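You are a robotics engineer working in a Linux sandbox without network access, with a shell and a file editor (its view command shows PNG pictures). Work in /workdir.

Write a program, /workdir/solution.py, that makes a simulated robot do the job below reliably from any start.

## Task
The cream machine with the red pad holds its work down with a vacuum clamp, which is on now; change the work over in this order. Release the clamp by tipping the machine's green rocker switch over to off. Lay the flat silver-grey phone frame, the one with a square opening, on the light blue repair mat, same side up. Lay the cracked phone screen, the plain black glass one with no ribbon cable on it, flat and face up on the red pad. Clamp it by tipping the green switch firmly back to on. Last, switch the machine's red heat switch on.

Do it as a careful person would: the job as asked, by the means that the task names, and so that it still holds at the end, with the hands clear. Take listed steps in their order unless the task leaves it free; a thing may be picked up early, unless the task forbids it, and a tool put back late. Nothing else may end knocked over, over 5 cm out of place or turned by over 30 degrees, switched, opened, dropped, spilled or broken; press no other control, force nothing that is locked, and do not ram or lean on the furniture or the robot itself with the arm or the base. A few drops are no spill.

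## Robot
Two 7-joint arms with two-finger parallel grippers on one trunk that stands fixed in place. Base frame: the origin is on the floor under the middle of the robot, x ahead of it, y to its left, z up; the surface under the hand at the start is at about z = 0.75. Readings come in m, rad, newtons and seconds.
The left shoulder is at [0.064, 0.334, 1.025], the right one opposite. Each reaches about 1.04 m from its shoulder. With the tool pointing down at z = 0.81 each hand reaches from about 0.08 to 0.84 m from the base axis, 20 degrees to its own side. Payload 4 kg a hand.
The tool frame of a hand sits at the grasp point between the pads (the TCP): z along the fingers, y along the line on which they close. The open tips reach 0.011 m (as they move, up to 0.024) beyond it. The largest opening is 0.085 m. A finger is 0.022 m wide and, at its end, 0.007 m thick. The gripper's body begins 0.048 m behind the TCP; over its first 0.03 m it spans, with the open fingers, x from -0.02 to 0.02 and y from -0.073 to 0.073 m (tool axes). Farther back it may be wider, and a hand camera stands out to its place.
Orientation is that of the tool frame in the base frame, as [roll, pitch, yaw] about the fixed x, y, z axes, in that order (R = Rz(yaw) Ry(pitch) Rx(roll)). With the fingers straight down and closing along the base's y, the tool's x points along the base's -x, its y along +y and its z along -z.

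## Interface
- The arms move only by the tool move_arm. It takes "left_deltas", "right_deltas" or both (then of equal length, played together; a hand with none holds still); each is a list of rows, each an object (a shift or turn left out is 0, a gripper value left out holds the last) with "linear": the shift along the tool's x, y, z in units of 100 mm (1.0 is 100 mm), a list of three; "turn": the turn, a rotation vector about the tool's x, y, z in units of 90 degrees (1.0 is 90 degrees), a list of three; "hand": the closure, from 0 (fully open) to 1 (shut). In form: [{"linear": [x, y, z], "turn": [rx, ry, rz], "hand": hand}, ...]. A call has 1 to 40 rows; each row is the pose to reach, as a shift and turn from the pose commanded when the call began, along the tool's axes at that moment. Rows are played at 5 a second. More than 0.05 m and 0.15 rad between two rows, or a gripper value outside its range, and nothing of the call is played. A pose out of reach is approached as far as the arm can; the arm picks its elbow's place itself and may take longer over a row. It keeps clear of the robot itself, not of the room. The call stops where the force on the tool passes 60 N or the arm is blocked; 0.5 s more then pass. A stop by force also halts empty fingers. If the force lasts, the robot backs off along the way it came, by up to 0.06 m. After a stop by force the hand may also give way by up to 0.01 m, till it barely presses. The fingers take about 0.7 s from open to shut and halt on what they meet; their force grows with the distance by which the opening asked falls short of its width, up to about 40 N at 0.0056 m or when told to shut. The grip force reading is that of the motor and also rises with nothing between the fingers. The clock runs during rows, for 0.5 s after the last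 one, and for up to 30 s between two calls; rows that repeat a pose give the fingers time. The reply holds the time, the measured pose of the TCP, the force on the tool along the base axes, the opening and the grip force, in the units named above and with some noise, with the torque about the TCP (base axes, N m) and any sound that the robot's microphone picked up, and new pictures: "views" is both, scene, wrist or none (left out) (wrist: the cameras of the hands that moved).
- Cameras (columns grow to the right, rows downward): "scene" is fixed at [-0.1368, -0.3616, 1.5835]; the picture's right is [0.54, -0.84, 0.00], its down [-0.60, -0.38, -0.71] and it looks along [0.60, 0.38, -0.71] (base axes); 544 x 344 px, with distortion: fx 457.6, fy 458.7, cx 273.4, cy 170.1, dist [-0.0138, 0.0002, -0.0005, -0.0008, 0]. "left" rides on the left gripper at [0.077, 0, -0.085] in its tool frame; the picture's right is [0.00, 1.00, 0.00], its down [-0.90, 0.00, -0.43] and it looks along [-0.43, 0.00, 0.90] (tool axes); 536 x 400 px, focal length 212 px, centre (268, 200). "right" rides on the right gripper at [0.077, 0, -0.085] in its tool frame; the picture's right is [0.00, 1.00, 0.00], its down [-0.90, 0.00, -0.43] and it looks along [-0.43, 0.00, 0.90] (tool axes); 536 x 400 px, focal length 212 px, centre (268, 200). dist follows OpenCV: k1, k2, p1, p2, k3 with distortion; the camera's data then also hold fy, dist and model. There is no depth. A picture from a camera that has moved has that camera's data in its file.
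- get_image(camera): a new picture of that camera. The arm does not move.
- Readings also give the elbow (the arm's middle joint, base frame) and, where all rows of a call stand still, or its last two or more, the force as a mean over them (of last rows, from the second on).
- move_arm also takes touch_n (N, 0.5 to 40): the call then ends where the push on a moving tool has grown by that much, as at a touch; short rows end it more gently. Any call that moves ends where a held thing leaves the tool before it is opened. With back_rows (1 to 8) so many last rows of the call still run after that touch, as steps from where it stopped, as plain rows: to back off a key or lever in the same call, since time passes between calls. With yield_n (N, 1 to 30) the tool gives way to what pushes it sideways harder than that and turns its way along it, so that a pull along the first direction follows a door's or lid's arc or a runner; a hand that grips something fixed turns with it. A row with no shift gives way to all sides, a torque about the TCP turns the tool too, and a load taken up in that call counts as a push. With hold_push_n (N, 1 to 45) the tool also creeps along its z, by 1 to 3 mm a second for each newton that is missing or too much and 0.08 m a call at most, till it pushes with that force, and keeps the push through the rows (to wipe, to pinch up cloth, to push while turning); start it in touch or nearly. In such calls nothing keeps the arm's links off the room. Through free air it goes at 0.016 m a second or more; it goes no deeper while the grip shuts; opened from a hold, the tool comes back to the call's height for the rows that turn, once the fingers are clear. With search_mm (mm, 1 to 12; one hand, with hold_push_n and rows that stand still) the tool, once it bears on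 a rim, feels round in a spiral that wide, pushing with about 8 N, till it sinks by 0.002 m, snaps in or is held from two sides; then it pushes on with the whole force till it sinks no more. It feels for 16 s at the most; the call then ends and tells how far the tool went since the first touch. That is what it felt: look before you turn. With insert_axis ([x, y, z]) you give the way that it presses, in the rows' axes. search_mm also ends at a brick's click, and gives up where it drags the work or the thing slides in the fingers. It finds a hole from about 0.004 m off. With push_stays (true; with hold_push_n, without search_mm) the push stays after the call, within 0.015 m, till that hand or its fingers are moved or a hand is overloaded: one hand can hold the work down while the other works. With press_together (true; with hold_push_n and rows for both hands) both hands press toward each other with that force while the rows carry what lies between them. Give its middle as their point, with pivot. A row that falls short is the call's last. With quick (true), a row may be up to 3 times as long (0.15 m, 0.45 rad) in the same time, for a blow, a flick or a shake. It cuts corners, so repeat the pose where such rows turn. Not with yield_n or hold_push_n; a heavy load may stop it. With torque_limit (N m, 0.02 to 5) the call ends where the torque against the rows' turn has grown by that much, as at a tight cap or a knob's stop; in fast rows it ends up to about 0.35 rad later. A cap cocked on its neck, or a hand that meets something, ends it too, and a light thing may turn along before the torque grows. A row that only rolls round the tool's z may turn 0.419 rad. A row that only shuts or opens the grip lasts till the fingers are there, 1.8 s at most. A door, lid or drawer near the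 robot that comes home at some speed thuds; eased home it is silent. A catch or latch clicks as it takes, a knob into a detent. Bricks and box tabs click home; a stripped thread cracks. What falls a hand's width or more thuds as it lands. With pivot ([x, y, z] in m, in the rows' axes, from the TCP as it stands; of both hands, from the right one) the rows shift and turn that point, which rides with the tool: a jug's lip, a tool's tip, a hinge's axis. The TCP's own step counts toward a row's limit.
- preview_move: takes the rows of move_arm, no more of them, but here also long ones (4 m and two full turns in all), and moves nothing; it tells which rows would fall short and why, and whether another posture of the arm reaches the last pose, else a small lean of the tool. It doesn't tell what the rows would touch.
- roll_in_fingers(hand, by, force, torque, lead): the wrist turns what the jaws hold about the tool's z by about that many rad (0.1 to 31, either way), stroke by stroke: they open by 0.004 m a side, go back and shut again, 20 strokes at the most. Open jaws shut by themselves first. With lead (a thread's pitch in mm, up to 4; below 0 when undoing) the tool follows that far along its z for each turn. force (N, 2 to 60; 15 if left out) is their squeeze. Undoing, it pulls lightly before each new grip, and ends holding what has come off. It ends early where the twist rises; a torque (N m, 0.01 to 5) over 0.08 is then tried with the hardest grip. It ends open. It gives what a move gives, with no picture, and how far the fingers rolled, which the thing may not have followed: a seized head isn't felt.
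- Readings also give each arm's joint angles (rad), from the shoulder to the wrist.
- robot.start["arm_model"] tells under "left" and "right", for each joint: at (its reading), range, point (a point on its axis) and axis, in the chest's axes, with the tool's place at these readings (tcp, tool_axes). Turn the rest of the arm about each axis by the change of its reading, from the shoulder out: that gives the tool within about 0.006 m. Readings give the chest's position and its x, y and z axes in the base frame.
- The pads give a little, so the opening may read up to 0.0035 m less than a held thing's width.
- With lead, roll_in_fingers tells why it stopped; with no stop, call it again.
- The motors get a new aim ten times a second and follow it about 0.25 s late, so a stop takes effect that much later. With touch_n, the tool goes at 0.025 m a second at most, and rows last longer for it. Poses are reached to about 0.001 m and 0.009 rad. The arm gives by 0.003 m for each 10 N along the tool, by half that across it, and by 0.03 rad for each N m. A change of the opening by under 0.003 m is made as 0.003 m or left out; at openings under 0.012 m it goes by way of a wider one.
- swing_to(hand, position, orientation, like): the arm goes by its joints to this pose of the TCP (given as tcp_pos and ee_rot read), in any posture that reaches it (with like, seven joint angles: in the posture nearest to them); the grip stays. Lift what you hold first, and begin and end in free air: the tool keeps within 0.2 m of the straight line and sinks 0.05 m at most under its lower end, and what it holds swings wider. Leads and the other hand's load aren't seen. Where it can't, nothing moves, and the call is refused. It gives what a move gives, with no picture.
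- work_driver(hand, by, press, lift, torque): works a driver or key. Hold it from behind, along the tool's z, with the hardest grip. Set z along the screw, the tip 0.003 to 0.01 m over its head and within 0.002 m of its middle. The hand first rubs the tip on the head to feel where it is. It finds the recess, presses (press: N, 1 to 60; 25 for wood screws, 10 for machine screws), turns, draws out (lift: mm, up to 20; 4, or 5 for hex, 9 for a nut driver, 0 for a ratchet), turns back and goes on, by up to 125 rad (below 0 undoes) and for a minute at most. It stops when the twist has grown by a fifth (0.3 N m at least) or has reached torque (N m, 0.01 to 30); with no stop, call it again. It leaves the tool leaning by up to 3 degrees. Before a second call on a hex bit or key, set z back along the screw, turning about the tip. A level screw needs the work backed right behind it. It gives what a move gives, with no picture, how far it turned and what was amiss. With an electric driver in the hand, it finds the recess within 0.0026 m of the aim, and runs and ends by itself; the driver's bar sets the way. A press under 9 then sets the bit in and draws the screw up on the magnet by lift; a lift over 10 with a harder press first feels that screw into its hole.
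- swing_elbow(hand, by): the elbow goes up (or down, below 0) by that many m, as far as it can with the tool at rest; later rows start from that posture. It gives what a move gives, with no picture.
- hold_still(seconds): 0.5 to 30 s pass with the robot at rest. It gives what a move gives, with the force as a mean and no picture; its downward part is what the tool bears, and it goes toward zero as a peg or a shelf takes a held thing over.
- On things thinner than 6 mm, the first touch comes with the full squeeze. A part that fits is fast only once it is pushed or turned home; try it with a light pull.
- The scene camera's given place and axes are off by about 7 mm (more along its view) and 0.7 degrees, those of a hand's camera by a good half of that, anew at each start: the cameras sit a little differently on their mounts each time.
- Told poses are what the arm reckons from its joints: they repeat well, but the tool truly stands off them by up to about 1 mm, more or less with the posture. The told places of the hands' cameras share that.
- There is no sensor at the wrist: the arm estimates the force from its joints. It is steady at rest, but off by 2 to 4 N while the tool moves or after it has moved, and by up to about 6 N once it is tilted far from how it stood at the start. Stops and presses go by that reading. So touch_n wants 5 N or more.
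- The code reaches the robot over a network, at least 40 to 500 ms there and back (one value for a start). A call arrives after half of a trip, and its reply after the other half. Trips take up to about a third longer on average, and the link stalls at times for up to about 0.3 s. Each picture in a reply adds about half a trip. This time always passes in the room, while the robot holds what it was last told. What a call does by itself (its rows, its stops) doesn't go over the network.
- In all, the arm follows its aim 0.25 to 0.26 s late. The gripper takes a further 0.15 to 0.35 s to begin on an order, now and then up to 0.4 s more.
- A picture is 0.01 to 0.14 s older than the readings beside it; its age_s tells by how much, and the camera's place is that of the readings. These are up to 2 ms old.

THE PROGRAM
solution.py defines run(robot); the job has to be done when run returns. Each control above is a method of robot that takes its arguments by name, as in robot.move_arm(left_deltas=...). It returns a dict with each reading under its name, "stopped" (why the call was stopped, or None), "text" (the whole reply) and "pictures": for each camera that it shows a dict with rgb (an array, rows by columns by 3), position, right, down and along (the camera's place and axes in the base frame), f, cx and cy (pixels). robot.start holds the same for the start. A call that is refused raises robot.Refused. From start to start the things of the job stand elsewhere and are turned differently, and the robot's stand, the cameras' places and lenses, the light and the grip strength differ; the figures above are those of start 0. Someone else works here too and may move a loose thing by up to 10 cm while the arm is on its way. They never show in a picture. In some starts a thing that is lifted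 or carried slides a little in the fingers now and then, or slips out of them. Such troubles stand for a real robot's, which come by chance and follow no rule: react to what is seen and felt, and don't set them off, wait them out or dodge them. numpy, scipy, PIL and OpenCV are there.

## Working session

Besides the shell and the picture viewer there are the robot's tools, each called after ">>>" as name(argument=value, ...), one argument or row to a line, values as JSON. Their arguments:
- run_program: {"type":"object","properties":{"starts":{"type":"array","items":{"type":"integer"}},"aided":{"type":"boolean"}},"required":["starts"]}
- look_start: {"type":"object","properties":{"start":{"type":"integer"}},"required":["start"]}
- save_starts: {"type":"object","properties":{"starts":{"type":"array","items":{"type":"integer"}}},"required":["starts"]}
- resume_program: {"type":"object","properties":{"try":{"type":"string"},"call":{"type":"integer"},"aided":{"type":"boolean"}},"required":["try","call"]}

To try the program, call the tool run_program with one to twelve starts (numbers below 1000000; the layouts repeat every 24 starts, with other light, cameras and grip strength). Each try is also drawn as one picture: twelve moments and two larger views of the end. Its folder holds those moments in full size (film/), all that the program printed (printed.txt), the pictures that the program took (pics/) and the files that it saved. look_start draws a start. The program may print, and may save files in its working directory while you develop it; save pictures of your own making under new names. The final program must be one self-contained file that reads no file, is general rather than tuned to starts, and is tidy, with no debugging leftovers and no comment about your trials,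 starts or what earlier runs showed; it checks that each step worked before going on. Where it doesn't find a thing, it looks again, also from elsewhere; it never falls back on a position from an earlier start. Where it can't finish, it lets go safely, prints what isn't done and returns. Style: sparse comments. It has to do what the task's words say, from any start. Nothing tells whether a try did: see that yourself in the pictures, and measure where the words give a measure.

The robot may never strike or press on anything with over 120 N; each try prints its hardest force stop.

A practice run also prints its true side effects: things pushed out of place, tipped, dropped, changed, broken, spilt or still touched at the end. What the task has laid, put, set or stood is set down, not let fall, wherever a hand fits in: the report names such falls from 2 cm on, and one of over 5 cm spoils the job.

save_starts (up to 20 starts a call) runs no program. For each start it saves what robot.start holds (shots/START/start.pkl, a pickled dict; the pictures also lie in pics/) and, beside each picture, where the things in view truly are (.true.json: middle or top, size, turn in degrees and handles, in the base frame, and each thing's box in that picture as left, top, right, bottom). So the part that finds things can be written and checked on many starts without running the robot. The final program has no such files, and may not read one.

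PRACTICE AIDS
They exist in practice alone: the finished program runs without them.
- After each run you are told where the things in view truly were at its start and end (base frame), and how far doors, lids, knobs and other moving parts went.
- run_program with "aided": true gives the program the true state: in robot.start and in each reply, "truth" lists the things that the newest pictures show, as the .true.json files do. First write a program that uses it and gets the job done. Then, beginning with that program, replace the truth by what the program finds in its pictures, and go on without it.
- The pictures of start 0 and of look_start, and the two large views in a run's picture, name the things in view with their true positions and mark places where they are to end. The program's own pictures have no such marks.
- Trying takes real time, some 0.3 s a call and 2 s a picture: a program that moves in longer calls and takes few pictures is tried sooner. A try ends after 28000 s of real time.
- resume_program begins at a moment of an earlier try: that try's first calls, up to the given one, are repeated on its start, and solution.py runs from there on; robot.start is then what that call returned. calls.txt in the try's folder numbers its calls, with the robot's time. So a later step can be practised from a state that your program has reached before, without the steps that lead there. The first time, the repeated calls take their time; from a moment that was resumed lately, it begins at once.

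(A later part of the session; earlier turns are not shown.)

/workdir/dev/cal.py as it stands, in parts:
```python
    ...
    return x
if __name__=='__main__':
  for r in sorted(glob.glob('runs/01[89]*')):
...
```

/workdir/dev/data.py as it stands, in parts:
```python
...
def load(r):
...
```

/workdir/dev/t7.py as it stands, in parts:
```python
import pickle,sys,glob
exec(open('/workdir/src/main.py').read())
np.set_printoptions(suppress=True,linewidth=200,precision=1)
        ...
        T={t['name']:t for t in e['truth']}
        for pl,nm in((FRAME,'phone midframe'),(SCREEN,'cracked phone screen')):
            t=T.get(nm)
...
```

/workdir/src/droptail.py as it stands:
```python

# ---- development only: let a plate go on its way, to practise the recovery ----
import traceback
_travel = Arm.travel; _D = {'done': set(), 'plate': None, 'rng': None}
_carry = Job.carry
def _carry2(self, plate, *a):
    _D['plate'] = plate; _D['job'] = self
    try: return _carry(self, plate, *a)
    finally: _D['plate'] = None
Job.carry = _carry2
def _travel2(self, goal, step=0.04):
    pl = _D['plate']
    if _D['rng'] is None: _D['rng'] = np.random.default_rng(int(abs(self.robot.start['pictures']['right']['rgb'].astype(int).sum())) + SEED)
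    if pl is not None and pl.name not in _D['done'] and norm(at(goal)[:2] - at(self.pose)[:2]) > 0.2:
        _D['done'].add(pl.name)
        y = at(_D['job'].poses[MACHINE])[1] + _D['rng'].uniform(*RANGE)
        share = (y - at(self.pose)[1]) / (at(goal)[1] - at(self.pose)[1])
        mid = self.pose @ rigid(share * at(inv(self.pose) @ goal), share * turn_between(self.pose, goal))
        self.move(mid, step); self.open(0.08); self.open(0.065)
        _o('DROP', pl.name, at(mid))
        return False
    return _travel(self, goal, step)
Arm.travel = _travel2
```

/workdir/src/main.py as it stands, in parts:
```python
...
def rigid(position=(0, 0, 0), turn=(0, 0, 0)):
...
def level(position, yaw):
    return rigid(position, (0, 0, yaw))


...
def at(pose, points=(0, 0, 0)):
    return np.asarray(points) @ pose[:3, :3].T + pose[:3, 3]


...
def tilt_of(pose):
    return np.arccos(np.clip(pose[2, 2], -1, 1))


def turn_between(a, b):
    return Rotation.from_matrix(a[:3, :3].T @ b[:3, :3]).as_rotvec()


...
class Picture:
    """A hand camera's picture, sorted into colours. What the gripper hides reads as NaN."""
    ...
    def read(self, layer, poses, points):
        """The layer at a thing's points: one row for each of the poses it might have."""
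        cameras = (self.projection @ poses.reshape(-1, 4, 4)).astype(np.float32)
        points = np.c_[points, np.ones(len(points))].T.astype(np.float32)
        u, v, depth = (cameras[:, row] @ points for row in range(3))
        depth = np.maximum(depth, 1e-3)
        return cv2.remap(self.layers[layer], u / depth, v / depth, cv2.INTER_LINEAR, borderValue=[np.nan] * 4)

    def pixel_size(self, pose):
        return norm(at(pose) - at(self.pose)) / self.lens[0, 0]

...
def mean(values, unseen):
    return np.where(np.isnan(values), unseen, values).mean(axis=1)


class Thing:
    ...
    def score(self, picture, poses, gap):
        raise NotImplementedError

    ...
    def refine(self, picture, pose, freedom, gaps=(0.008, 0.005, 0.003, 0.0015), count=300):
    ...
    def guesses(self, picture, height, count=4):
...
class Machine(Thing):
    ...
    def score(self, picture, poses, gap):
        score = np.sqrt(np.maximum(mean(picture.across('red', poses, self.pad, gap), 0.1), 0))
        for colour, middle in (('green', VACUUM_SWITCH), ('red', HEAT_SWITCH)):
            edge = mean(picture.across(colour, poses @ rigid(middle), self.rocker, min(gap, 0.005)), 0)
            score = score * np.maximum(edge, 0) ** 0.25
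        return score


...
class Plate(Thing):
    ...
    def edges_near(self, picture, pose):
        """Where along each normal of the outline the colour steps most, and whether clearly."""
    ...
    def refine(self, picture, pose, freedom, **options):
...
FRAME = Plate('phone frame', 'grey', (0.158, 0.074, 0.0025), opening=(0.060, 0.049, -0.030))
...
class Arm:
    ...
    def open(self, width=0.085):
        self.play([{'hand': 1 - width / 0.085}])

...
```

View /workdir/dev/v.png

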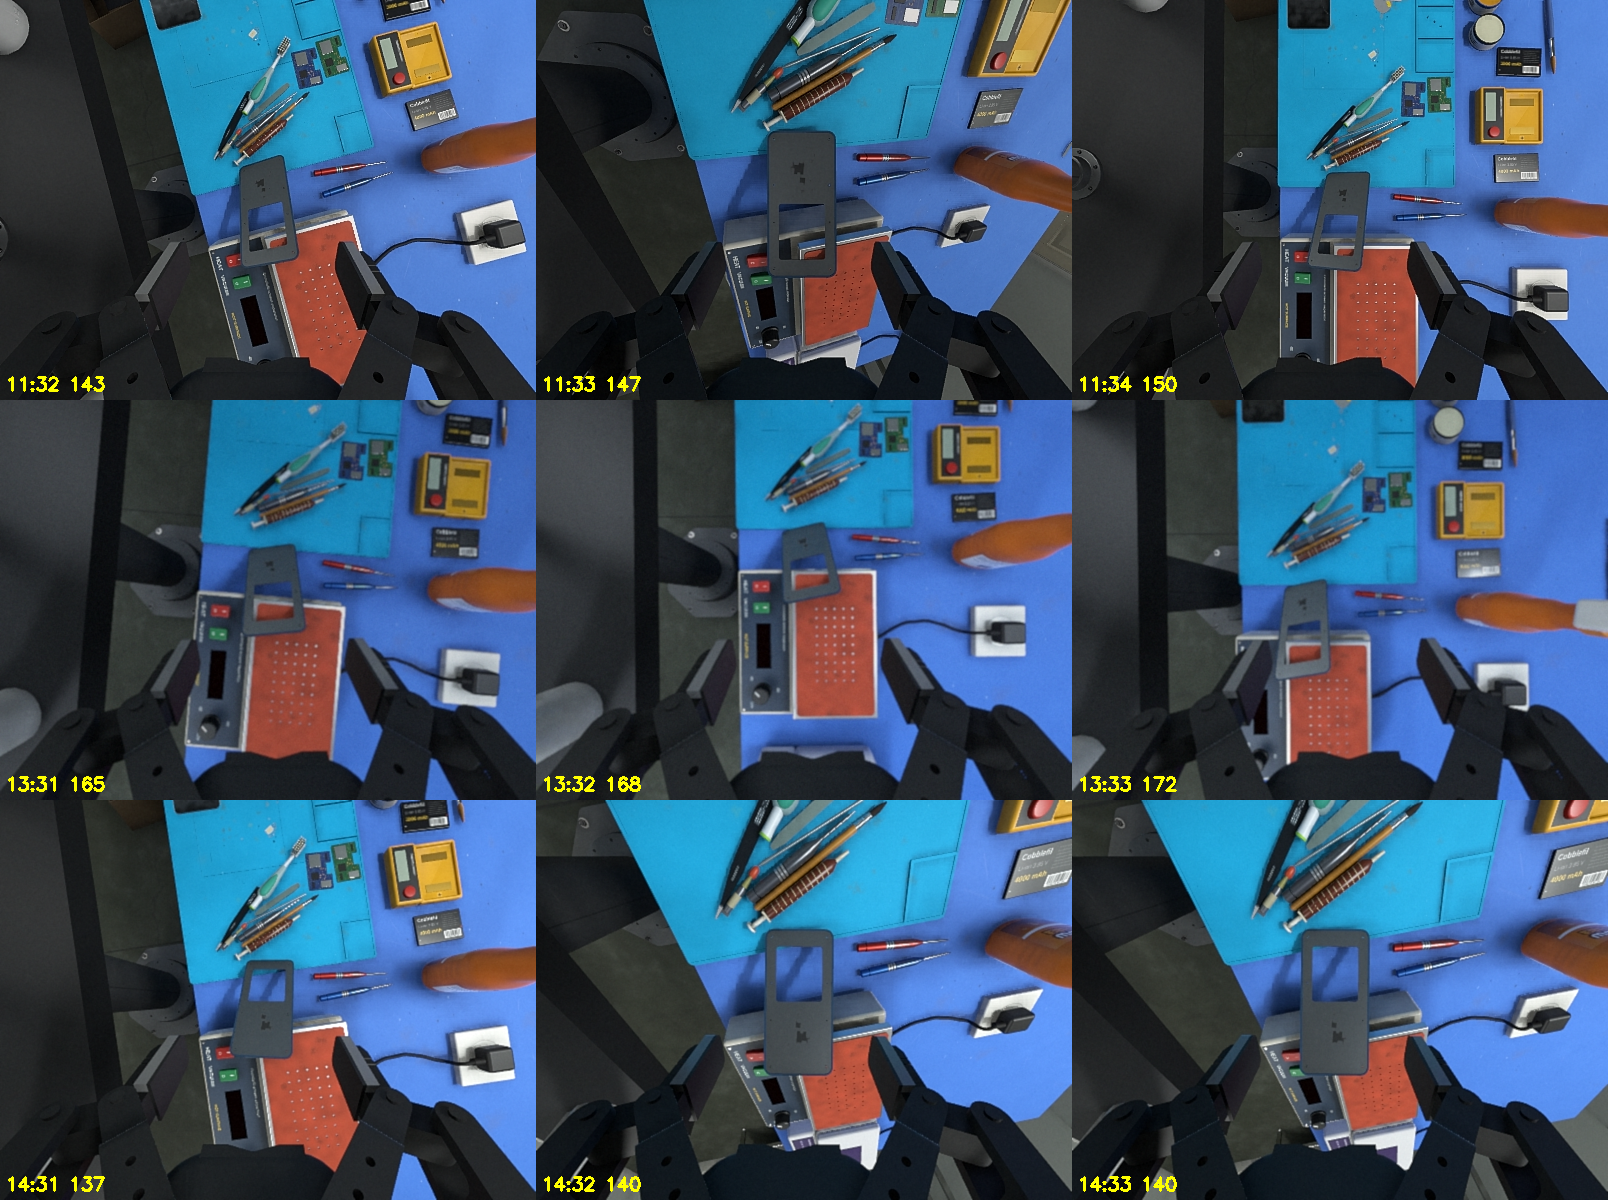

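```bash
cd /workdir && cat dev/t7.py | head -60; cat > dev/t8.py <<'EOF'
import pickle,sys,numpy as np,time
sys.path.insert(0,'/workdir/src')
from main import *
np.set_printoptions(suppress=True,precision=3,linewidth=200)
def tr(e,n):
    return next((t for t in e['truth'] if t['name']==n),None)
def stats(pl,p,pose):
    offsets, steps = pl.edges_near(p, pose)
    seen = ~np.isnan(steps)
    near=abs(offsets) < 1.3 * p.pixel_size(pose)
    return 'seen %.2f sharp %.2f/%.2f/%.2f col %.2f amb %.3f sc %.2f'%(seen.mean(),*[((steps>s)&near).sum()/max(seen.sum(),1) for s in (.12,.07,.04)],mean(p.read(pl.colour,pose,pl.fine_face),.8)[0],mean(p.read('amber',pose,pl.fine_face),0)[0],pl.score(p,pose,.002)[0])
if __name__=='__main__':
  for s,ks in ((11,range(32,37)),(13,range(31,36)),(14,range(31,33))):
    L=pickle.load(open(f'runs/022_start{s}/log.pkl','rb'))
    for k in ks:
        e=L[k]; p=Picture(e['pic'],e['err']); t=tr(e,'phone midframe')
        if not t: continue
        sg=1 if t['yaw']>0 else -1
        T=level(t['centre'],np.radians(t['yaw']))@rigid(turn=(0,sg*np.radians(t['tilt']),0))
        R=FRAME.refine(p,T,FRAME.freedom)
        print(s,k,'true-init',at(R)-t['centre'],round(np.degrees(tilt_of(R))),stats(FRAME,p,R))
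        gs=[g for h in FRAME.heights for g in FRAME.guesses(p,h)]
        fs=[FRAME.refine(p,g,FRAME.freedom) for g in gs]
        b=min(fs,key=lambda f:norm(at(f)-t['centre'])+.05*norm(turn_between(f,R)))
        print('      search  ',at(b)-t['centre'],round(np.degrees(tilt_of(b))),stats(FRAME,p,b))
EOF
python dev/t8.py
```

```text
import pickle,sys,glob
exec(open('/workdir/src/main.py').read())
np.set_printoptions(suppress=True,linewidth=200,precision=1)
for r in sys.argv[1:]:
    L=pickle.load(open(r+'/log.pkl','rb'))
    for i,e in enumerate(L):
        T={t['name']:t for t in e['truth']}
        for pl,nm in((FRAME,'phone midframe'),(SCREEN,'cracked phone screen')):
            t=T.get(nm)
            if t and norm(at(e['pose'])-t['centre'])<.022:
                P=Picture(e['pic'],L[-1]['err'],True)
                g=e['pose']@inv(edge_grip(pl)); g=min((g@E for E in ENDS),key=lambda p:abs((yaw_of(p)-np.radians(t['yaw'])+np.pi)%(2*np.pi)-np.pi))
                out=[]
                for d in (np.eye(4),rigid((.012,0,0),(0,.15,0)),rigid((-.012,0,0),(0,.15,0)),rigid((0,0,0),(0,-.2,0))):
                    f=pl.follow(P,g@d,(0.006, 0.001, 0.001, 0, 0.08, 0.01))
                    out.append(None if f is None else '%s %.1f'%(at(inv(g)@f)*1e3,np.degrees(turn_between(g,f))[1]))
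                print(i,nm[:5],*out,sep=' | ')
11 32 true-init [-0.    -0.001 -0.002] 34 seen 1.00 sharp 0.76/0.91/0.93 col 0.99 amb 0.000 sc 0.55
      search   [-0.    -0.001 -0.002] 34 seen 1.00 sharp 0.76/0.91/0.93 col 0.99 amb 0.000 sc 0.55
11 33 true-init [-0.     0.001  0.   ] 35 seen 1.00 sharp 0.46/0.69/0.80 col 0.99 amb 0.000 sc 0.42
      search   [-0.     0.001  0.   ] 35 seen 1.00 sharp 0.46/0.69/0.80 col 0.99 amb 0.000 sc 0.42
11 34 true-init [-0.001 -0.001 -0.002] 34 seen 1.00 sharp 0.79/0.91/0.94 col 0.99 amb 0.000 sc 0.53
      search   [-0.001 -0.001 -0.002] 34 seen 1.00 sharp 0.79/0.91/0.94 col 0.99 amb 0.000 sc 0.53
11 35 true-init [-0.     0.001 -0.   ] 35 seen 1.00 sharp 0.61/0.76/0.84 col 1.00 amb 0.000 sc 0.49
      search   [-0.     0.001 -0.   ] 35 seen 1.00 sharp 0.61/0.76/0.84 col 1.00 amb 0.000 sc 0.49
11 36 true-init [-0.001 -0.    -0.002] 34 seen 1.00 sharp 0.79/0.93/0.95 col 0.97 amb 0.000 sc 0.53
      search   [-0.001 -0.    -0.002] 34 seen 1.00 sharp 0.79/0.93/0.95 col 0.97 amb 0.000 sc 0.53
13 31 true-init [ 0.001 -0.001 -0.006] 38 seen 1.00 sharp 0.67/0.81/0.93 col 0.42 amb 0.000 sc 0.08
      search   [-0.088 -0.055 -0.033] 31 seen 0.77 sharp 0.32/0.38/0.41 col 0.80 amb 0.000 sc 0.17
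13 32 true-init [ 0.007 -0.078 -0.026] 149 seen 1.00 sharp 0.24/0.42/0.49 col 0.20 amb 0.000 sc 0.01
      search   [-0.173 -0.098 -0.04 ] 13 seen 0.27 sharp 0.00/0.08/0.23 col 0.90 amb 0.000 sc 0.26
13 33 true-init [-0.    -0.002 -0.006] 38 seen 0.73 sharp 0.82/0.93/0.95 col 0.74 amb 0.000 sc 0.27
      search   [-0.    -0.002 -0.006] 38 seen 0.73 sharp 0.82/0.93/0.95 col 0.74 amb 0.000 sc 0.27
13 34 true-init [ 0.    -0.    -0.001] 41 seen 1.00 sharp 0.54/0.66/0.75 col 1.00 amb 0.000 sc 0.47
      search   [-0.001 -0.    -0.   ] 43 seen 1.00 sharp 0.51/0.64/0.82 col 0.99 amb 0.000 sc 0.47
13 35 true-init [ 0.002 -0.002 -0.007] 37 seen 0.66 sharp 0.60/0.76/0.91 col 0.80 amb 0.000 sc 0.29
      search   [-0.1   -0.088  0.051] 9 seen 0.45 sharp 0.42/0.44/0.47 col 0.82 amb 0.000 sc 0.27
14 31 true-init [ 0.001  0.001 -0.004] 35 seen 1.00 sharp 0.82/0.94/0.95 col 0.93 amb 0.000 sc 0.52
      search   [ 0.001  0.001 -0.004] 35 seen 1.00 sharp 0.82/0.94/0.95 col 0.93 amb 0.000 sc 0.52
14 32 true-init [ 0.001  0.001 -0.001] 36 seen 1.00 sharp 0.76/0.82/0.82 col 1.00 amb 0.000 sc 0.61
      search   [ 0.001  0.001 -0.001] 36 seen 1.00 sharp 0.76/0.81/0.81 col 1.00 amb 0.000 sc 0.61
```

```bash
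cd /workdir && nproc
cat src/main.py src/devtail.py > solution.py
```

```text
2
```

>>> run_program(
  starts=[15,17,18,20,21,22,23,25,26,27,6,29],
  aided=true,
)

```text
start 15: the program ran to its end; ended at 274 s after 135 calls; force stops 0; side effects: none; picture: runs/023_start15/film.png
truly, at the start (base frame, m): vacuum switch middle [0.3, -0.205, 0.811], turned to 9.0 degrees (shut -9.0, open 9.0); phone midframe middle [0.41, -0.22, 0.832], turned 106.0 degrees; silicone repair mat middle [0.397, 0.151, 0.753], turned -90.0 degrees; cracked phone screen middle [0.297, 0.213, 0.754], turned -93.0 degrees; separator pad top [0.4, -0.255, 0.83], turned -90.0 degrees; heat switch middle [0.3, -0.175, 0.811], turned to -9.0 degrees (shut -9.0, open 9.0); cleaning brush middle [0.408, 0.076, 0.761], turned 45.0 degrees; phone circuit board middle [0.476, 0.076, 0.754], turned -92.0 degrees; nylon pry stick middle [0.402, 0.04, 0.754], turned 26.0 degrees; phone circuit board middle [0.52, 0.084, 0.754], turned -88.0 degrees; steel probe middle [0.398, 0.026, 0.755], turned 18.0 degrees; flux brush middle [0.402, 0.006, 0.756], turned 26.0 degrees; sim card middle [0.406, 0.152, 0.753], turned -90.0 degrees; cross precision screwdriver middle [0.387, 0.01, 0.759], turned 26.0 degrees; flux syringe middle [0.38, -0.017, 0.759], turned 26.0 degrees; temperature dial middle [0.299, -0.325, 0.818], turned to 0.0 degrees (shut 0.0, open 270.0)
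truly, at the end (base frame, m): vacuum switch middle [0.3, -0.205, 0.811], turned to 9.0 degrees (shut -9.0, open 9.0); phone midframe middle [0.32, 0.102, 0.754], turned 61.0 degrees; silicone repair mat middle [0.397, 0.151, 0.753], turned -90.0 degrees; cracked phone screen middle [0.4, -0.255, 0.831], turned -90.0 degrees; separator pad top [0.4, -0.255, 0.83], turned -90.0 degrees; heat switch middle [0.3, -0.175, 0.811], turned to 9.0 degrees (shut -9.0, open 9.0); temperature dial middle [0.299, -0.325, 0.818], turned to 0.0 degrees (shut 0.0, open 270.0); heated screen separator middle [0.362, -0.255, 0.79], turned -90.0 degrees; curing box lid middle [0.404, -0.55, 0.804], turned to -0.0 degrees (shut 0.0, open 105.0); uv curing box middle [0.376, -0.55, 0.773], turned -90.0 degrees; heated screen separator cord middle [0.561, -0.245, 0.76]; flat precision screwdriver middle [0.505, -0.122, 0.755], turned 3.0 degrees; star precision screwdriver middle [0.5, -0.095, 0.755], turned -6.0 degrees; curing start button middle [0.316, -0.63, 0.798], slid to -0.0 (shut 0.0, open 0.003); flux syringe middle [0.38, -0.017, 0.759], turned 26.0 degrees; small glue tube middle [0.327, -0.008, 0.757], turned -142.0 degrees
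truly, parts that move: vacuum switch turns from -9 (shut) to 9 (open) degrees: 9 at the start, -9 to 9 on the way, 9 at the end; heat switch turns from -9 (shut) to 9 (open) degrees: -9 at the start, -9 to 9 on the way, 9 at the end; temperature dial turns from 0 (shut) to 270 (open) degrees: 0 at the start, 0 to 0 on the way, 0 at the end; flip phone lid turns from 0 (shut) to 160 (open) degrees: -0 at the start, -0 to -0 on the way, -0 at the end; glass cleaner spray trigger turns from 0 (shut) to 20 (open) degrees: -0 at the start, -0 to -0 on the way, -0 at the end; curing box lid turns from 0 (shut) to 105 (open) degrees: -0 at the start, -0 to -0 on the way, -0 at the end; tweezer leaf turns from 0 (shut) to 3 (open) degrees: -0 at the start, -0 to -0 on the way, -0 at the end; curing start button slides from 0 (shut) to 3 (open) mm: -0 at the start, -0 to -0 on the way, -0 at the end
Done: the frame is on the mat, the screen is clamped on the pad and the heat is on.

start 17: the program ran to its end; ended at 233 s after 135 calls; force stops 0; side effects: none; picture: runs/023_start17/film.png
truly, at the start (base frame, m): vacuum switch middle [0.35, -0.155, 0.811], turned to 9.0 degrees (shut -9.0, open 9.0); phone midframe middle [0.456, -0.238, 0.832], turned -78.0 degrees; silicone repair mat middle [0.447, 0.202, 0.753], turned -90.0 degrees; cracked phone screen middle [0.347, 0.263, 0.754], turned -93.0 degrees; separator pad top [0.45, -0.205, 0.83], turned -90.0 degrees; heat switch middle [0.35, -0.125, 0.811], turned to -9.0 degrees (shut -9.0, open 9.0); temperature dial middle [0.349, -0.275, 0.818], turned to 0.0 degrees (shut 0.0, open 270.0); heated screen separator middle [0.412, -0.205, 0.79], turned -90.0 degrees; cleaning brush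 middle [0.458, 0.126, 0.761], turned 45.0 degrees; nylon pry stick middle [0.452, 0.09, 0.754], turned 26.0 degrees; cross precision screwdriver middle [0.437, 0.06, 0.759], turned 26.0 degrees; steel probe middle [0.448, 0.076, 0.755], turned 18.0 degrees; flux brush middle [0.452, 0.056, 0.756], turned 26.0 degrees; flux syringe middle [0.43, 0.033, 0.759], turned 26.0 degrees; tweezer leaf middle [0.389, 0.071, 0.757], turned to -0.0 degrees (shut 0.0, open 3.0); black tweezers middle [0.387, 0.068, 0.754], turned -132.0 degrees
truly, at the end (base frame, m): vacuum switch middle [0.35, -0.155, 0.811], turned to 9.0 degrees (shut -9.0, open 9.0); phone midframe middle [0.373, 0.155, 0.754], turned -119.0 degrees; silicone repair mat middle [0.446, 0.202, 0.753], turned -90.0 degrees; cracked phone screen middle [0.45, -0.208, 0.831], turned -90.0 degrees; separator pad top [0.45, -0.205, 0.83], turned -90.0 degrees; heat switch middle [0.35, -0.125, 0.811], turned to 9.0 degrees (shut -9.0, open 9.0); temperature dial middle [0.349, -0.275, 0.818], turned to 0.0 degrees (shut 0.0, open 270.0); heated screen separator middle [0.413, -0.205, 0.79], turned -90.0 degrees; curing box lid middle [0.454, -0.5, 0.804], turned to -0.0 degrees (shut 0.0, open 105.0); heated screen separator cord middle [0.611, -0.195, 0.76]; uv curing box middle [0.426, -0.5, 0.773], turned -90.0 degrees; flat precision screwdriver middle [0.555, -0.072, 0.755], turned 3.0 degrees; star precision screwdriver middle [0.55, -0.045, 0.755], turned -6.0 degrees; curing start button middle [0.366, -0.58, 0.798], slid to -0.0 (shut 0.0, open 0.003); flux syringe middle [0.43, 0.033, 0.759], turned 26.0 degrees; small glue tube middle [0.377, 0.042, 0.757], turned -142.0 degrees
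truly, parts that move: vacuum switch turns from -9 (shut) to 9 (open) degrees: 9 at the start, -9 to 9 on the way, 9 at the end; heat switch turns from -9 (shut) to 9 (open) degrees: -9 at the start, -9 to 9 on the way, 9 at the end; temperature dial turns from 0 (shut) to 270 (open) degrees: 0 at the start, 0 to 0 on the way, 0 at the end; tweezer leaf turns from 0 (shut) to 3 (open) degrees: -0 at the start, -0 to -0 on the way, -0 at the end; curing box lid turns from 0 (shut) to 105 (open) degrees: -0 at the start, -0 to -0 on the way, -0 at the end; glass cleaner spray trigger turns from 0 (shut) to 20 (open) degrees: -0 at the start, -0 to -0 on the way, -0 at the end; curing start button slides from 0 (shut) to 3 (open) mm: -0 at the start, -0 to -0 on the way, -0 at the end
Done: the frame is on the mat, the screen is clamped on the pad and the heat is on.

start 18: the program ran to its end; ended at 261 s after 143 calls; force stops 0; side effects: none; picture: runs/023_start18/film.png
truly, at the start (base frame, m): vacuum switch middle [0.4, -0.155, 0.811], turned to 9.0 degrees (shut -9.0, open 9.0); phone midframe middle [0.49, -0.231, 0.832], turned 114.0 degrees; silicone repair mat middle [0.497, 0.201, 0.753], turned -90.0 degrees; cracked phone screen middle [0.397, 0.263, 0.754], turned -93.0 degrees; separator pad top [0.5, -0.205, 0.83], turned -90.0 degrees; heat switch middle [0.4, -0.125, 0.811], turned to -9.0 degrees (shut -9.0, open 9.0); temperature dial middle [0.399, -0.275, 0.818], turned to 0.0 degrees (shut 0.0, open 270.0); heated screen separator middle [0.462, -0.205, 0.79], turned -90.0 degrees; cleaning brush middle [0.508, 0.126, 0.761], turned 45.0 degrees; tweezer leaf middle [0.439, 0.071, 0.757], turned to -0.0 degrees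 (shut 0.0, open 3.0); cross precision screwdriver middle [0.487, 0.06, 0.759], turned 26.0 degrees; black tweezers middle [0.437, 0.068, 0.754], turned -132.0 degrees; nylon pry stick middle [0.502, 0.09, 0.754], turned 26.0 degrees; steel probe middle [0.498, 0.076, 0.755], turned 18.0 degrees; small glue tube middle [0.427, 0.042, 0.757], turned -142.0 degrees; flux syringe middle [0.48, 0.033, 0.759], turned 26.0 degrees
truly, at the end (base frame, m): vacuum switch middle [0.4, -0.155, 0.811], turned to 9.0 degrees (shut -9.0, open 9.0); phone midframe middle [0.388, 0.153, 0.754], turned 89.0 degrees; silicone repair mat middle [0.497, 0.201, 0.753], turned -90.0 degrees; cracked phone screen middle [0.498, -0.205, 0.831], turned -90.0 degrees; separator pad top [0.5, -0.205, 0.83], turned -90.0 degrees; heat switch middle [0.4, -0.125, 0.811], turned to 9.0 degrees (shut -9.0, open 9.0); temperature dial middle [0.399, -0.275, 0.818], turned to 0.0 degrees (shut 0.0, open 270.0); heated screen separator middle [0.462, -0.205, 0.79], turned -90.0 degrees; curing box lid middle [0.504, -0.5, 0.804], turned to -0.0 degrees (shut 0.0, open 105.0); uv curing box middle [0.476, -0.5, 0.773], turned -90.0 degrees; heated screen separator cord middle [0.661, -0.195, 0.76]; flat precision screwdriver middle [0.605, -0.072, 0.755], turned 3.0 degrees; star precision screwdriver middle [0.6, -0.045, 0.755], turned -6.0 degrees; curing start button middle [0.416, -0.58, 0.798], slid to -0.0 (shut 0.0, open 0.003); flux syringe middle [0.48, 0.033, 0.759], turned 26.0 degrees; small glue tube middle [0.427, 0.042, 0.757], turned -142.0 degrees
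truly, parts that move: vacuum switch turns from -9 (shut) to 9 (open) degrees: 9 at the start, -9 to 9 on the way, 9 at the end; heat switch turns from -9 (shut) to 9 (open) degrees: -9 at the start, -9 to 9 on the way, 9 at the end; temperature dial turns from 0 (shut) to 270 (open) degrees: 0 at the start, 0 to 0 on the way, 0 at the end; tweezer leaf turns from 0 (shut) to 3 (open) degrees: -0 at the start, -0 to -0 on the way, -0 at the end; curing box lid turns from 0 (shut) to 105 (open) degrees: -0 at the start, -0 to -0 on the way, -0 at the end; curing start button slides from 0 (shut) to 3 (open) mm: -0 at the start, -0 to -0 on the way, -0 at the end; glass cleaner spray trigger turns from 0 (shut) to 20 (open) degrees: -0 at the start, -0 to -0 on the way, -0 at the end
Done: the frame is on the mat, the screen is clamped on the pad and the heat is on.

start 20: the program ran to its end; ended at 233 s after 135 calls; force stops 0; side effects: none; picture: runs/023_start20/film.png
truly, at the start (base frame, m): vacuum switch middle [0.35, -0.205, 0.811], turned to 9.0 degrees (shut -9.0, open 9.0); phone midframe middle [0.44, -0.259, 0.832], turned -73.0 degrees; silicone repair mat middle [0.447, 0.151, 0.753], turned -90.0 degrees; cracked phone screen middle [0.347, 0.213, 0.754], turned -93.0 degrees; separator pad top [0.45, -0.255, 0.83], turned -90.0 degrees; heat switch middle [0.35, -0.175, 0.811], turned to -9.0 degrees (shut -9.0, open 9.0); temperature dial middle [0.349, -0.325, 0.818], turned to 0.0 degrees (shut 0.0, open 270.0); heated screen separator middle [0.412, -0.255, 0.79], turned -90.0 degrees; cleaning brush middle [0.458, 0.076, 0.761], turned 45.0 degrees; nylon pry stick middle [0.452, 0.04, 0.754], turned 26.0 degrees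; steel probe middle [0.448, 0.026, 0.755], turned 18.0 degrees; cross precision screwdriver middle [0.437, 0.01, 0.759], turned 26.0 degrees; flux brush middle [0.452, 0.006, 0.756], turned 26.0 degrees; flux syringe middle [0.43, -0.017, 0.759], turned 26.0 degrees; tweezer leaf middle [0.389, 0.021, 0.757], turned to -0.0 degrees (shut 0.0, open 3.0); black tweezers middle [0.387, 0.018, 0.754], turned -132.0 degrees
truly, at the end (base frame, m): vacuum switch middle [0.35, -0.205, 0.811], turned to 9.0 degrees (shut -9.0, open 9.0); phone midframe middle [0.347, 0.105, 0.754], turned -96.0 degrees; silicone repair mat middle [0.447, 0.151, 0.753], turned -90.0 degrees; cracked phone screen middle [0.449, -0.258, 0.831], turned -89.0 degrees; separator pad top [0.45, -0.255, 0.83], turned -90.0 degrees; heat switch middle [0.35, -0.175, 0.811], turned to 9.0 degrees (shut -9.0, open 9.0); temperature dial middle [0.349, -0.325, 0.818], turned to 0.0 degrees (shut 0.0, open 270.0); heated screen separator middle [0.412, -0.255, 0.79], turned -90.0 degrees; curing box lid middle [0.454, -0.55, 0.804], turned to -0.0 degrees (shut 0.0, open 105.0); heated screen separator cord middle [0.611, -0.245, 0.76]; uv curing box middle [0.426, -0.55, 0.773], turned -90.0 degrees; flat precision screwdriver middle [0.555, -0.122, 0.755], turned 3.0 degrees; star precision screwdriver middle [0.55, -0.095, 0.755], turned -6.0 degrees; curing start button middle [0.366, -0.63, 0.798], slid to -0.0 (shut 0.0, open 0.003); flux syringe middle [0.43, -0.017, 0.759], turned 26.0 degrees; small glue tube middle [0.377, -0.008, 0.757], turned -142.0 degrees
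truly, parts that move: vacuum switch turns from -9 (shut) to 9 (open) degrees: 9 at the start, -9 to 9 on the way, 9 at the end; heat switch turns from -9 (shut) to 9 (open) degrees: -9 at the start, -9 to 9 on the way, 9 at the end; temperature dial turns from 0 (shut) to 270 (open) degrees: 0 at the start, 0 to 0 on the way, 0 at the end; tweezer leaf turns from 0 (shut) to 3 (open) degrees: -0 at the start, -0 to -0 on the way, -0 at the end; curing box lid turns from 0 (shut) to 105 (open) degrees: -0 at the start, -0 to -0 on the way, -0 at the end; glass cleaner spray trigger turns from 0 (shut) to 20 (open) degrees: -0 at the start, -0 to -0 on the way, -0 at the end; curing start button slides from 0 (shut) to 3 (open) mm: -0 at the start, -0 to -0 on the way, -0 at the end
Done: the frame is on the mat, the screen is clamped on the pad and the heat is on.

start 21: the program ran to its end; ended at 272 s after 136 calls; force stops 0; side effects: none; picture: runs/023_start21/film.png
truly, at the start (base frame, m): vacuum switch middle [0.4, -0.205, 0.811], turned to 9.0 degrees (shut -9.0, open 9.0); phone midframe middle [0.483, -0.265, 0.832], turned 75.0 degrees; silicone repair mat middle [0.497, 0.151, 0.753], turned -90.0 degrees; cracked phone screen middle [0.397, 0.213, 0.754], turned -93.0 degrees; separator pad top [0.5, -0.255, 0.83], turned -90.0 degrees; heat switch middle [0.4, -0.175, 0.811], turned to -9.0 degrees (shut -9.0, open 9.0); temperature dial middle [0.399, -0.325, 0.818], turned to 0.0 degrees (shut 0.0, open 270.0); heated screen separator middle [0.462, -0.255, 0.79], turned -90.0 degrees; cross precision screwdriver middle [0.487, 0.01, 0.759], turned 26.0 degrees; tweezer leaf middle [0.439, 0.021, 0.757], turned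 to -0.0 degrees (shut 0.0, open 3.0); cleaning brush middle [0.508, 0.076, 0.761], turned 45.0 degrees; flux syringe middle [0.48, -0.017, 0.759], turned 26.0 degrees; black tweezers middle [0.437, 0.018, 0.754], turned -132.0 degrees; flux brush middle [0.502, 0.006, 0.756], turned 26.0 degrees; steel probe middle [0.498, 0.026, 0.755], turned 18.0 degrees; small glue tube middle [0.427, -0.008, 0.757], turned -142.0 degrees
truly, at the end (base frame, m): vacuum switch middle [0.4, -0.205, 0.811], turned to -9.0 degrees (shut -9.0, open 9.0); phone midframe middle [0.484, -0.114, 0.801], turned 86.0 degrees; silicone repair mat middle [0.497, 0.151, 0.753], turned -90.0 degrees; cracked phone screen middle [0.445, 0.272, 0.754], turned -136.0 degrees; separator pad top [0.5, -0.255, 0.83], turned -90.0 degrees; heat switch middle [0.4, -0.175, 0.811], turned to -9.0 degrees (shut -9.0, open 9.0); steel opening pick middle [0.524, 0.239, 0.753], turned -90.0 degrees; polyimide tape strip middle [0.532, 0.246, 0.754], turned -90.0 degrees; camera lens cover middle [0.54, 0.259, 0.755], turned -90.0 degrees; plastic opening pick middle [0.542, 0.271, 0.753], turned -30.0 degrees; plastic opening pick middle [0.547, 0.272, 0.754], turned -5.0 degrees; connector bracket middle [0.515, 0.336, 0.753], turned -90.0 degrees; old glue string middle [0.547, 0.289, 0.754], turned -90.0 degrees; sensor flex board middle [0.515, 0.355, 0.755], turned -90.0 degrees; vibration motor middle [0.552, 0.319, 0.754], turned -90.0 degrees; jewelled lens ring middle [0.55, 0.337, 0.754], turned -90.0 degrees
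truly, parts that move: vacuum switch turns from -9 (shut) to 9 (open) degrees: 9 at the start, -9 to 9 on the way, -9 at the end; heat switch turns from -9 (shut) to 9 (open) degrees: -9 at the start, -9 to -9 on the way, -9 at the end; temperature dial turns from 0 (shut) to 270 (open) degrees: 0 at the start, 0 to 0 on the way, 0 at the end; tweezer leaf turns from 0 (shut) to 3 (open) degrees: -0 at the start, -0 to -0 on the way, -0 at the end; microscope head slides from 0 (shut) to 30 (open) mm: 30 at the start, 30 to 30 on the way, 30 at the end; focus knob turns from 0 (shut) to 270 (open) degrees: 269.8 at the start, 269.8 to 269.8 on the way, 269.8 at the end; curing box lid turns from 0 (shut) to 105 (open) degrees: -0 at the start, -0 to -0 on the way, -0 at the end; curing start button slides from 0 (shut) to 3 (open) mm: -0 at the start, -0 to -0 on the way, -0 at the end
Stopped: the phone frame was not found. Not done: lay the frame on the mat, lay the screen on the pad, clamp the screen, switch the heat on.

start 22: the program ran to its end; ended at 239 s after 135 calls; force stops 0; side effects: none; picture: runs/023_start22/film.png
truly, at the start (base frame, m): vacuum switch middle [0.4, -0.155, 0.811], turned to 9.0 degrees (shut -9.0, open 9.0); phone midframe middle [0.5, -0.198, 0.832], turned -76.0 degrees; silicone repair mat middle [0.497, 0.201, 0.753], turned -90.0 degrees; cracked phone screen middle [0.397, 0.263, 0.754], turned -93.0 degrees; separator pad top [0.5, -0.205, 0.83], turned -90.0 degrees; heat switch middle [0.4, -0.125, 0.811], turned to -9.0 degrees (shut -9.0, open 9.0); temperature dial middle [0.399, -0.275, 0.818], turned to 0.0 degrees (shut 0.0, open 270.0); heated screen separator middle [0.462, -0.205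, 0.79], turned -90.0 degrees; cleaning brush middle [0.508, 0.126, 0.761], turned 45.0 degrees; tweezer leaf middle [0.439, 0.071, 0.757], turned to -0.0 degrees (shut 0.0, open 3.0); black tweezers middle [0.437, 0.068, 0.754], turned -132.0 degrees; nylon pry stick middle [0.502, 0.09, 0.754], turned 26.0 degrees; cross precision screwdriver middle [0.487, 0.06, 0.759], turned 26.0 degrees; steel probe middle [0.498, 0.076, 0.755], turned 18.0 degrees; small glue tube middle [0.427, 0.042, 0.757], turned -142.0 degrees; flux brush middle [0.502, 0.056, 0.756], turned 26.0 degrees
truly, at the end (base frame, m): vacuum switch middle [0.4, -0.155, 0.811], turned to 9.0 degrees (shut -9.0, open 9.0); phone midframe middle [0.396, 0.157, 0.754], turned -96.0 degrees; silicone repair mat middle [0.497, 0.201, 0.753], turned -90.0 degrees; cracked phone screen middle [0.501, -0.206, 0.831], turned -90.0 degrees; separator pad top [0.5, -0.205, 0.83], turned -90.0 degrees; heat switch middle [0.4, -0.125, 0.811], turned to 9.0 degrees (shut -9.0, open 9.0); temperature dial middle [0.399, -0.275, 0.818], turned to 0.0 degrees (shut 0.0, open 270.0); heated screen separator middle [0.462, -0.205, 0.79], turned -90.0 degrees; curing box lid middle [0.504, -0.5, 0.804], turned to -0.0 degrees (shut 0.0, open 105.0); uv curing box middle [0.476, -0.5, 0.773], turned -90.0 degrees; heated screen separator cord middle [0.661, -0.195, 0.76]; flat precision screwdriver middle [0.605, -0.072, 0.755], turned 3.0 degrees; star precision screwdriver middle [0.6, -0.045, 0.755], turned -6.0 degrees; curing start button middle [0.416, -0.58, 0.798], slid to -0.0 (shut 0.0, open 0.003); flux syringe middle [0.48, 0.033, 0.759], turned 26.0 degrees; small glue tube middle [0.427, 0.042,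 0.757], turned -142.0 degrees
truly, parts that move: vacuum switch turns from -9 (shut) to 9 (open) degrees: 9 at the start, -9 to 9 on the way, 9 at the end; heat switch turns from -9 (shut) to 9 (open) degrees: -9 at the start, -9 to 9 on the way, 9 at the end; temperature dial turns from 0 (shut) to 270 (open) degrees: 0 at the start, 0 to 0 on the way, 0 at the end; tweezer leaf turns from 0 (shut) to 3 (open) degrees: -0 at the start, -0 to -0 on the way, -0 at the end; curing box lid turns from 0 (shut) to 105 (open) degrees: -0 at the start, -0 to -0 on the way, -0 at the end; curing start button slides from 0 (shut) to 3 (open) mm: -0 at the start, -0 to -0 on the way, -0 at the end
Done: the frame is on the mat, the screen is clamped on the pad and the heat is on.

start 23: the program ran to its end; ended at 265 s after 160 calls; force stops 0; side effects: none; picture: runs/023_start23/film.png
truly, at the start (base frame, m): vacuum switch middle [0.35, -0.155, 0.811], turned to 9.0 degrees (shut -9.0, open 9.0); phone midframe middle [0.447, -0.186, 0.832], turned 98.0 degrees; silicone repair mat middle [0.447, 0.201, 0.753], turned -90.0 degrees; cracked phone screen middle [0.347, 0.263, 0.754], turned -93.0 degrees; separator pad top [0.45, -0.205, 0.83], turned -90.0 degrees; heat switch middle [0.35, -0.125, 0.811], turned to -9.0 degrees (shut -9.0, open 9.0); temperature dial middle [0.349, -0.275, 0.818], turned to 0.0 degrees (shut 0.0, open 270.0); heated screen separator middle [0.412, -0.205, 0.79], turned -90.0 degrees; tweezer leaf middle [0.389, 0.071, 0.757], turned to -0.0 degrees (shut 0.0, open 3.0); small glue tube middle [0.377, 0.042, 0.757], turned -142.0 degrees; cross precision screwdriver middle [0.437, 0.06, 0.759], turned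 26.0 degrees; black tweezers middle [0.387, 0.068, 0.754], turned -132.0 degrees; flux syringe middle [0.43, 0.033, 0.759], turned 26.0 degrees; cleaning brush middle [0.458, 0.126, 0.761], turned 45.0 degrees; steel probe middle [0.448, 0.076, 0.755], turned 18.0 degrees; flux brush middle [0.452, 0.056, 0.756], turned 26.0 degrees
truly, at the end (base frame, m): vacuum switch middle [0.35, -0.155, 0.811], turned to 9.0 degrees (shut -9.0, open 9.0); phone midframe middle [0.341, 0.153, 0.754], turned 91.0 degrees; silicone repair mat middle [0.447, 0.201, 0.753], turned -90.0 degrees; cracked phone screen middle [0.448, -0.205, 0.831], turned -90.0 degrees; separator pad top [0.45, -0.205, 0.83], turned -90.0 degrees; heat switch middle [0.35, -0.125, 0.811], turned to 9.0 degrees (shut -9.0, open 9.0); temperature dial middle [0.349, -0.275, 0.818], turned to 0.0 degrees (shut 0.0, open 270.0); heated screen separator middle [0.412, -0.205, 0.79], turned -90.0 degrees; curing box lid middle [0.454, -0.5, 0.804], turned to -0.0 degrees (shut 0.0, open 105.0); heated screen separator cord middle [0.611, -0.195, 0.76]; uv curing box middle [0.426, -0.5, 0.773], turned -90.0 degrees; flat precision screwdriver middle [0.555, -0.072, 0.755], turned 3.0 degrees; star precision screwdriver middle [0.55, -0.045, 0.755], turned -6.0 degrees; flux syringe middle [0.43, 0.033, 0.759], turned 26.0 degrees; small glue tube middle [0.377, 0.042, 0.757], turned -142.0 degrees; cross precision screwdriver middle [0.437, 0.06, 0.759], turned 26.0 degrees
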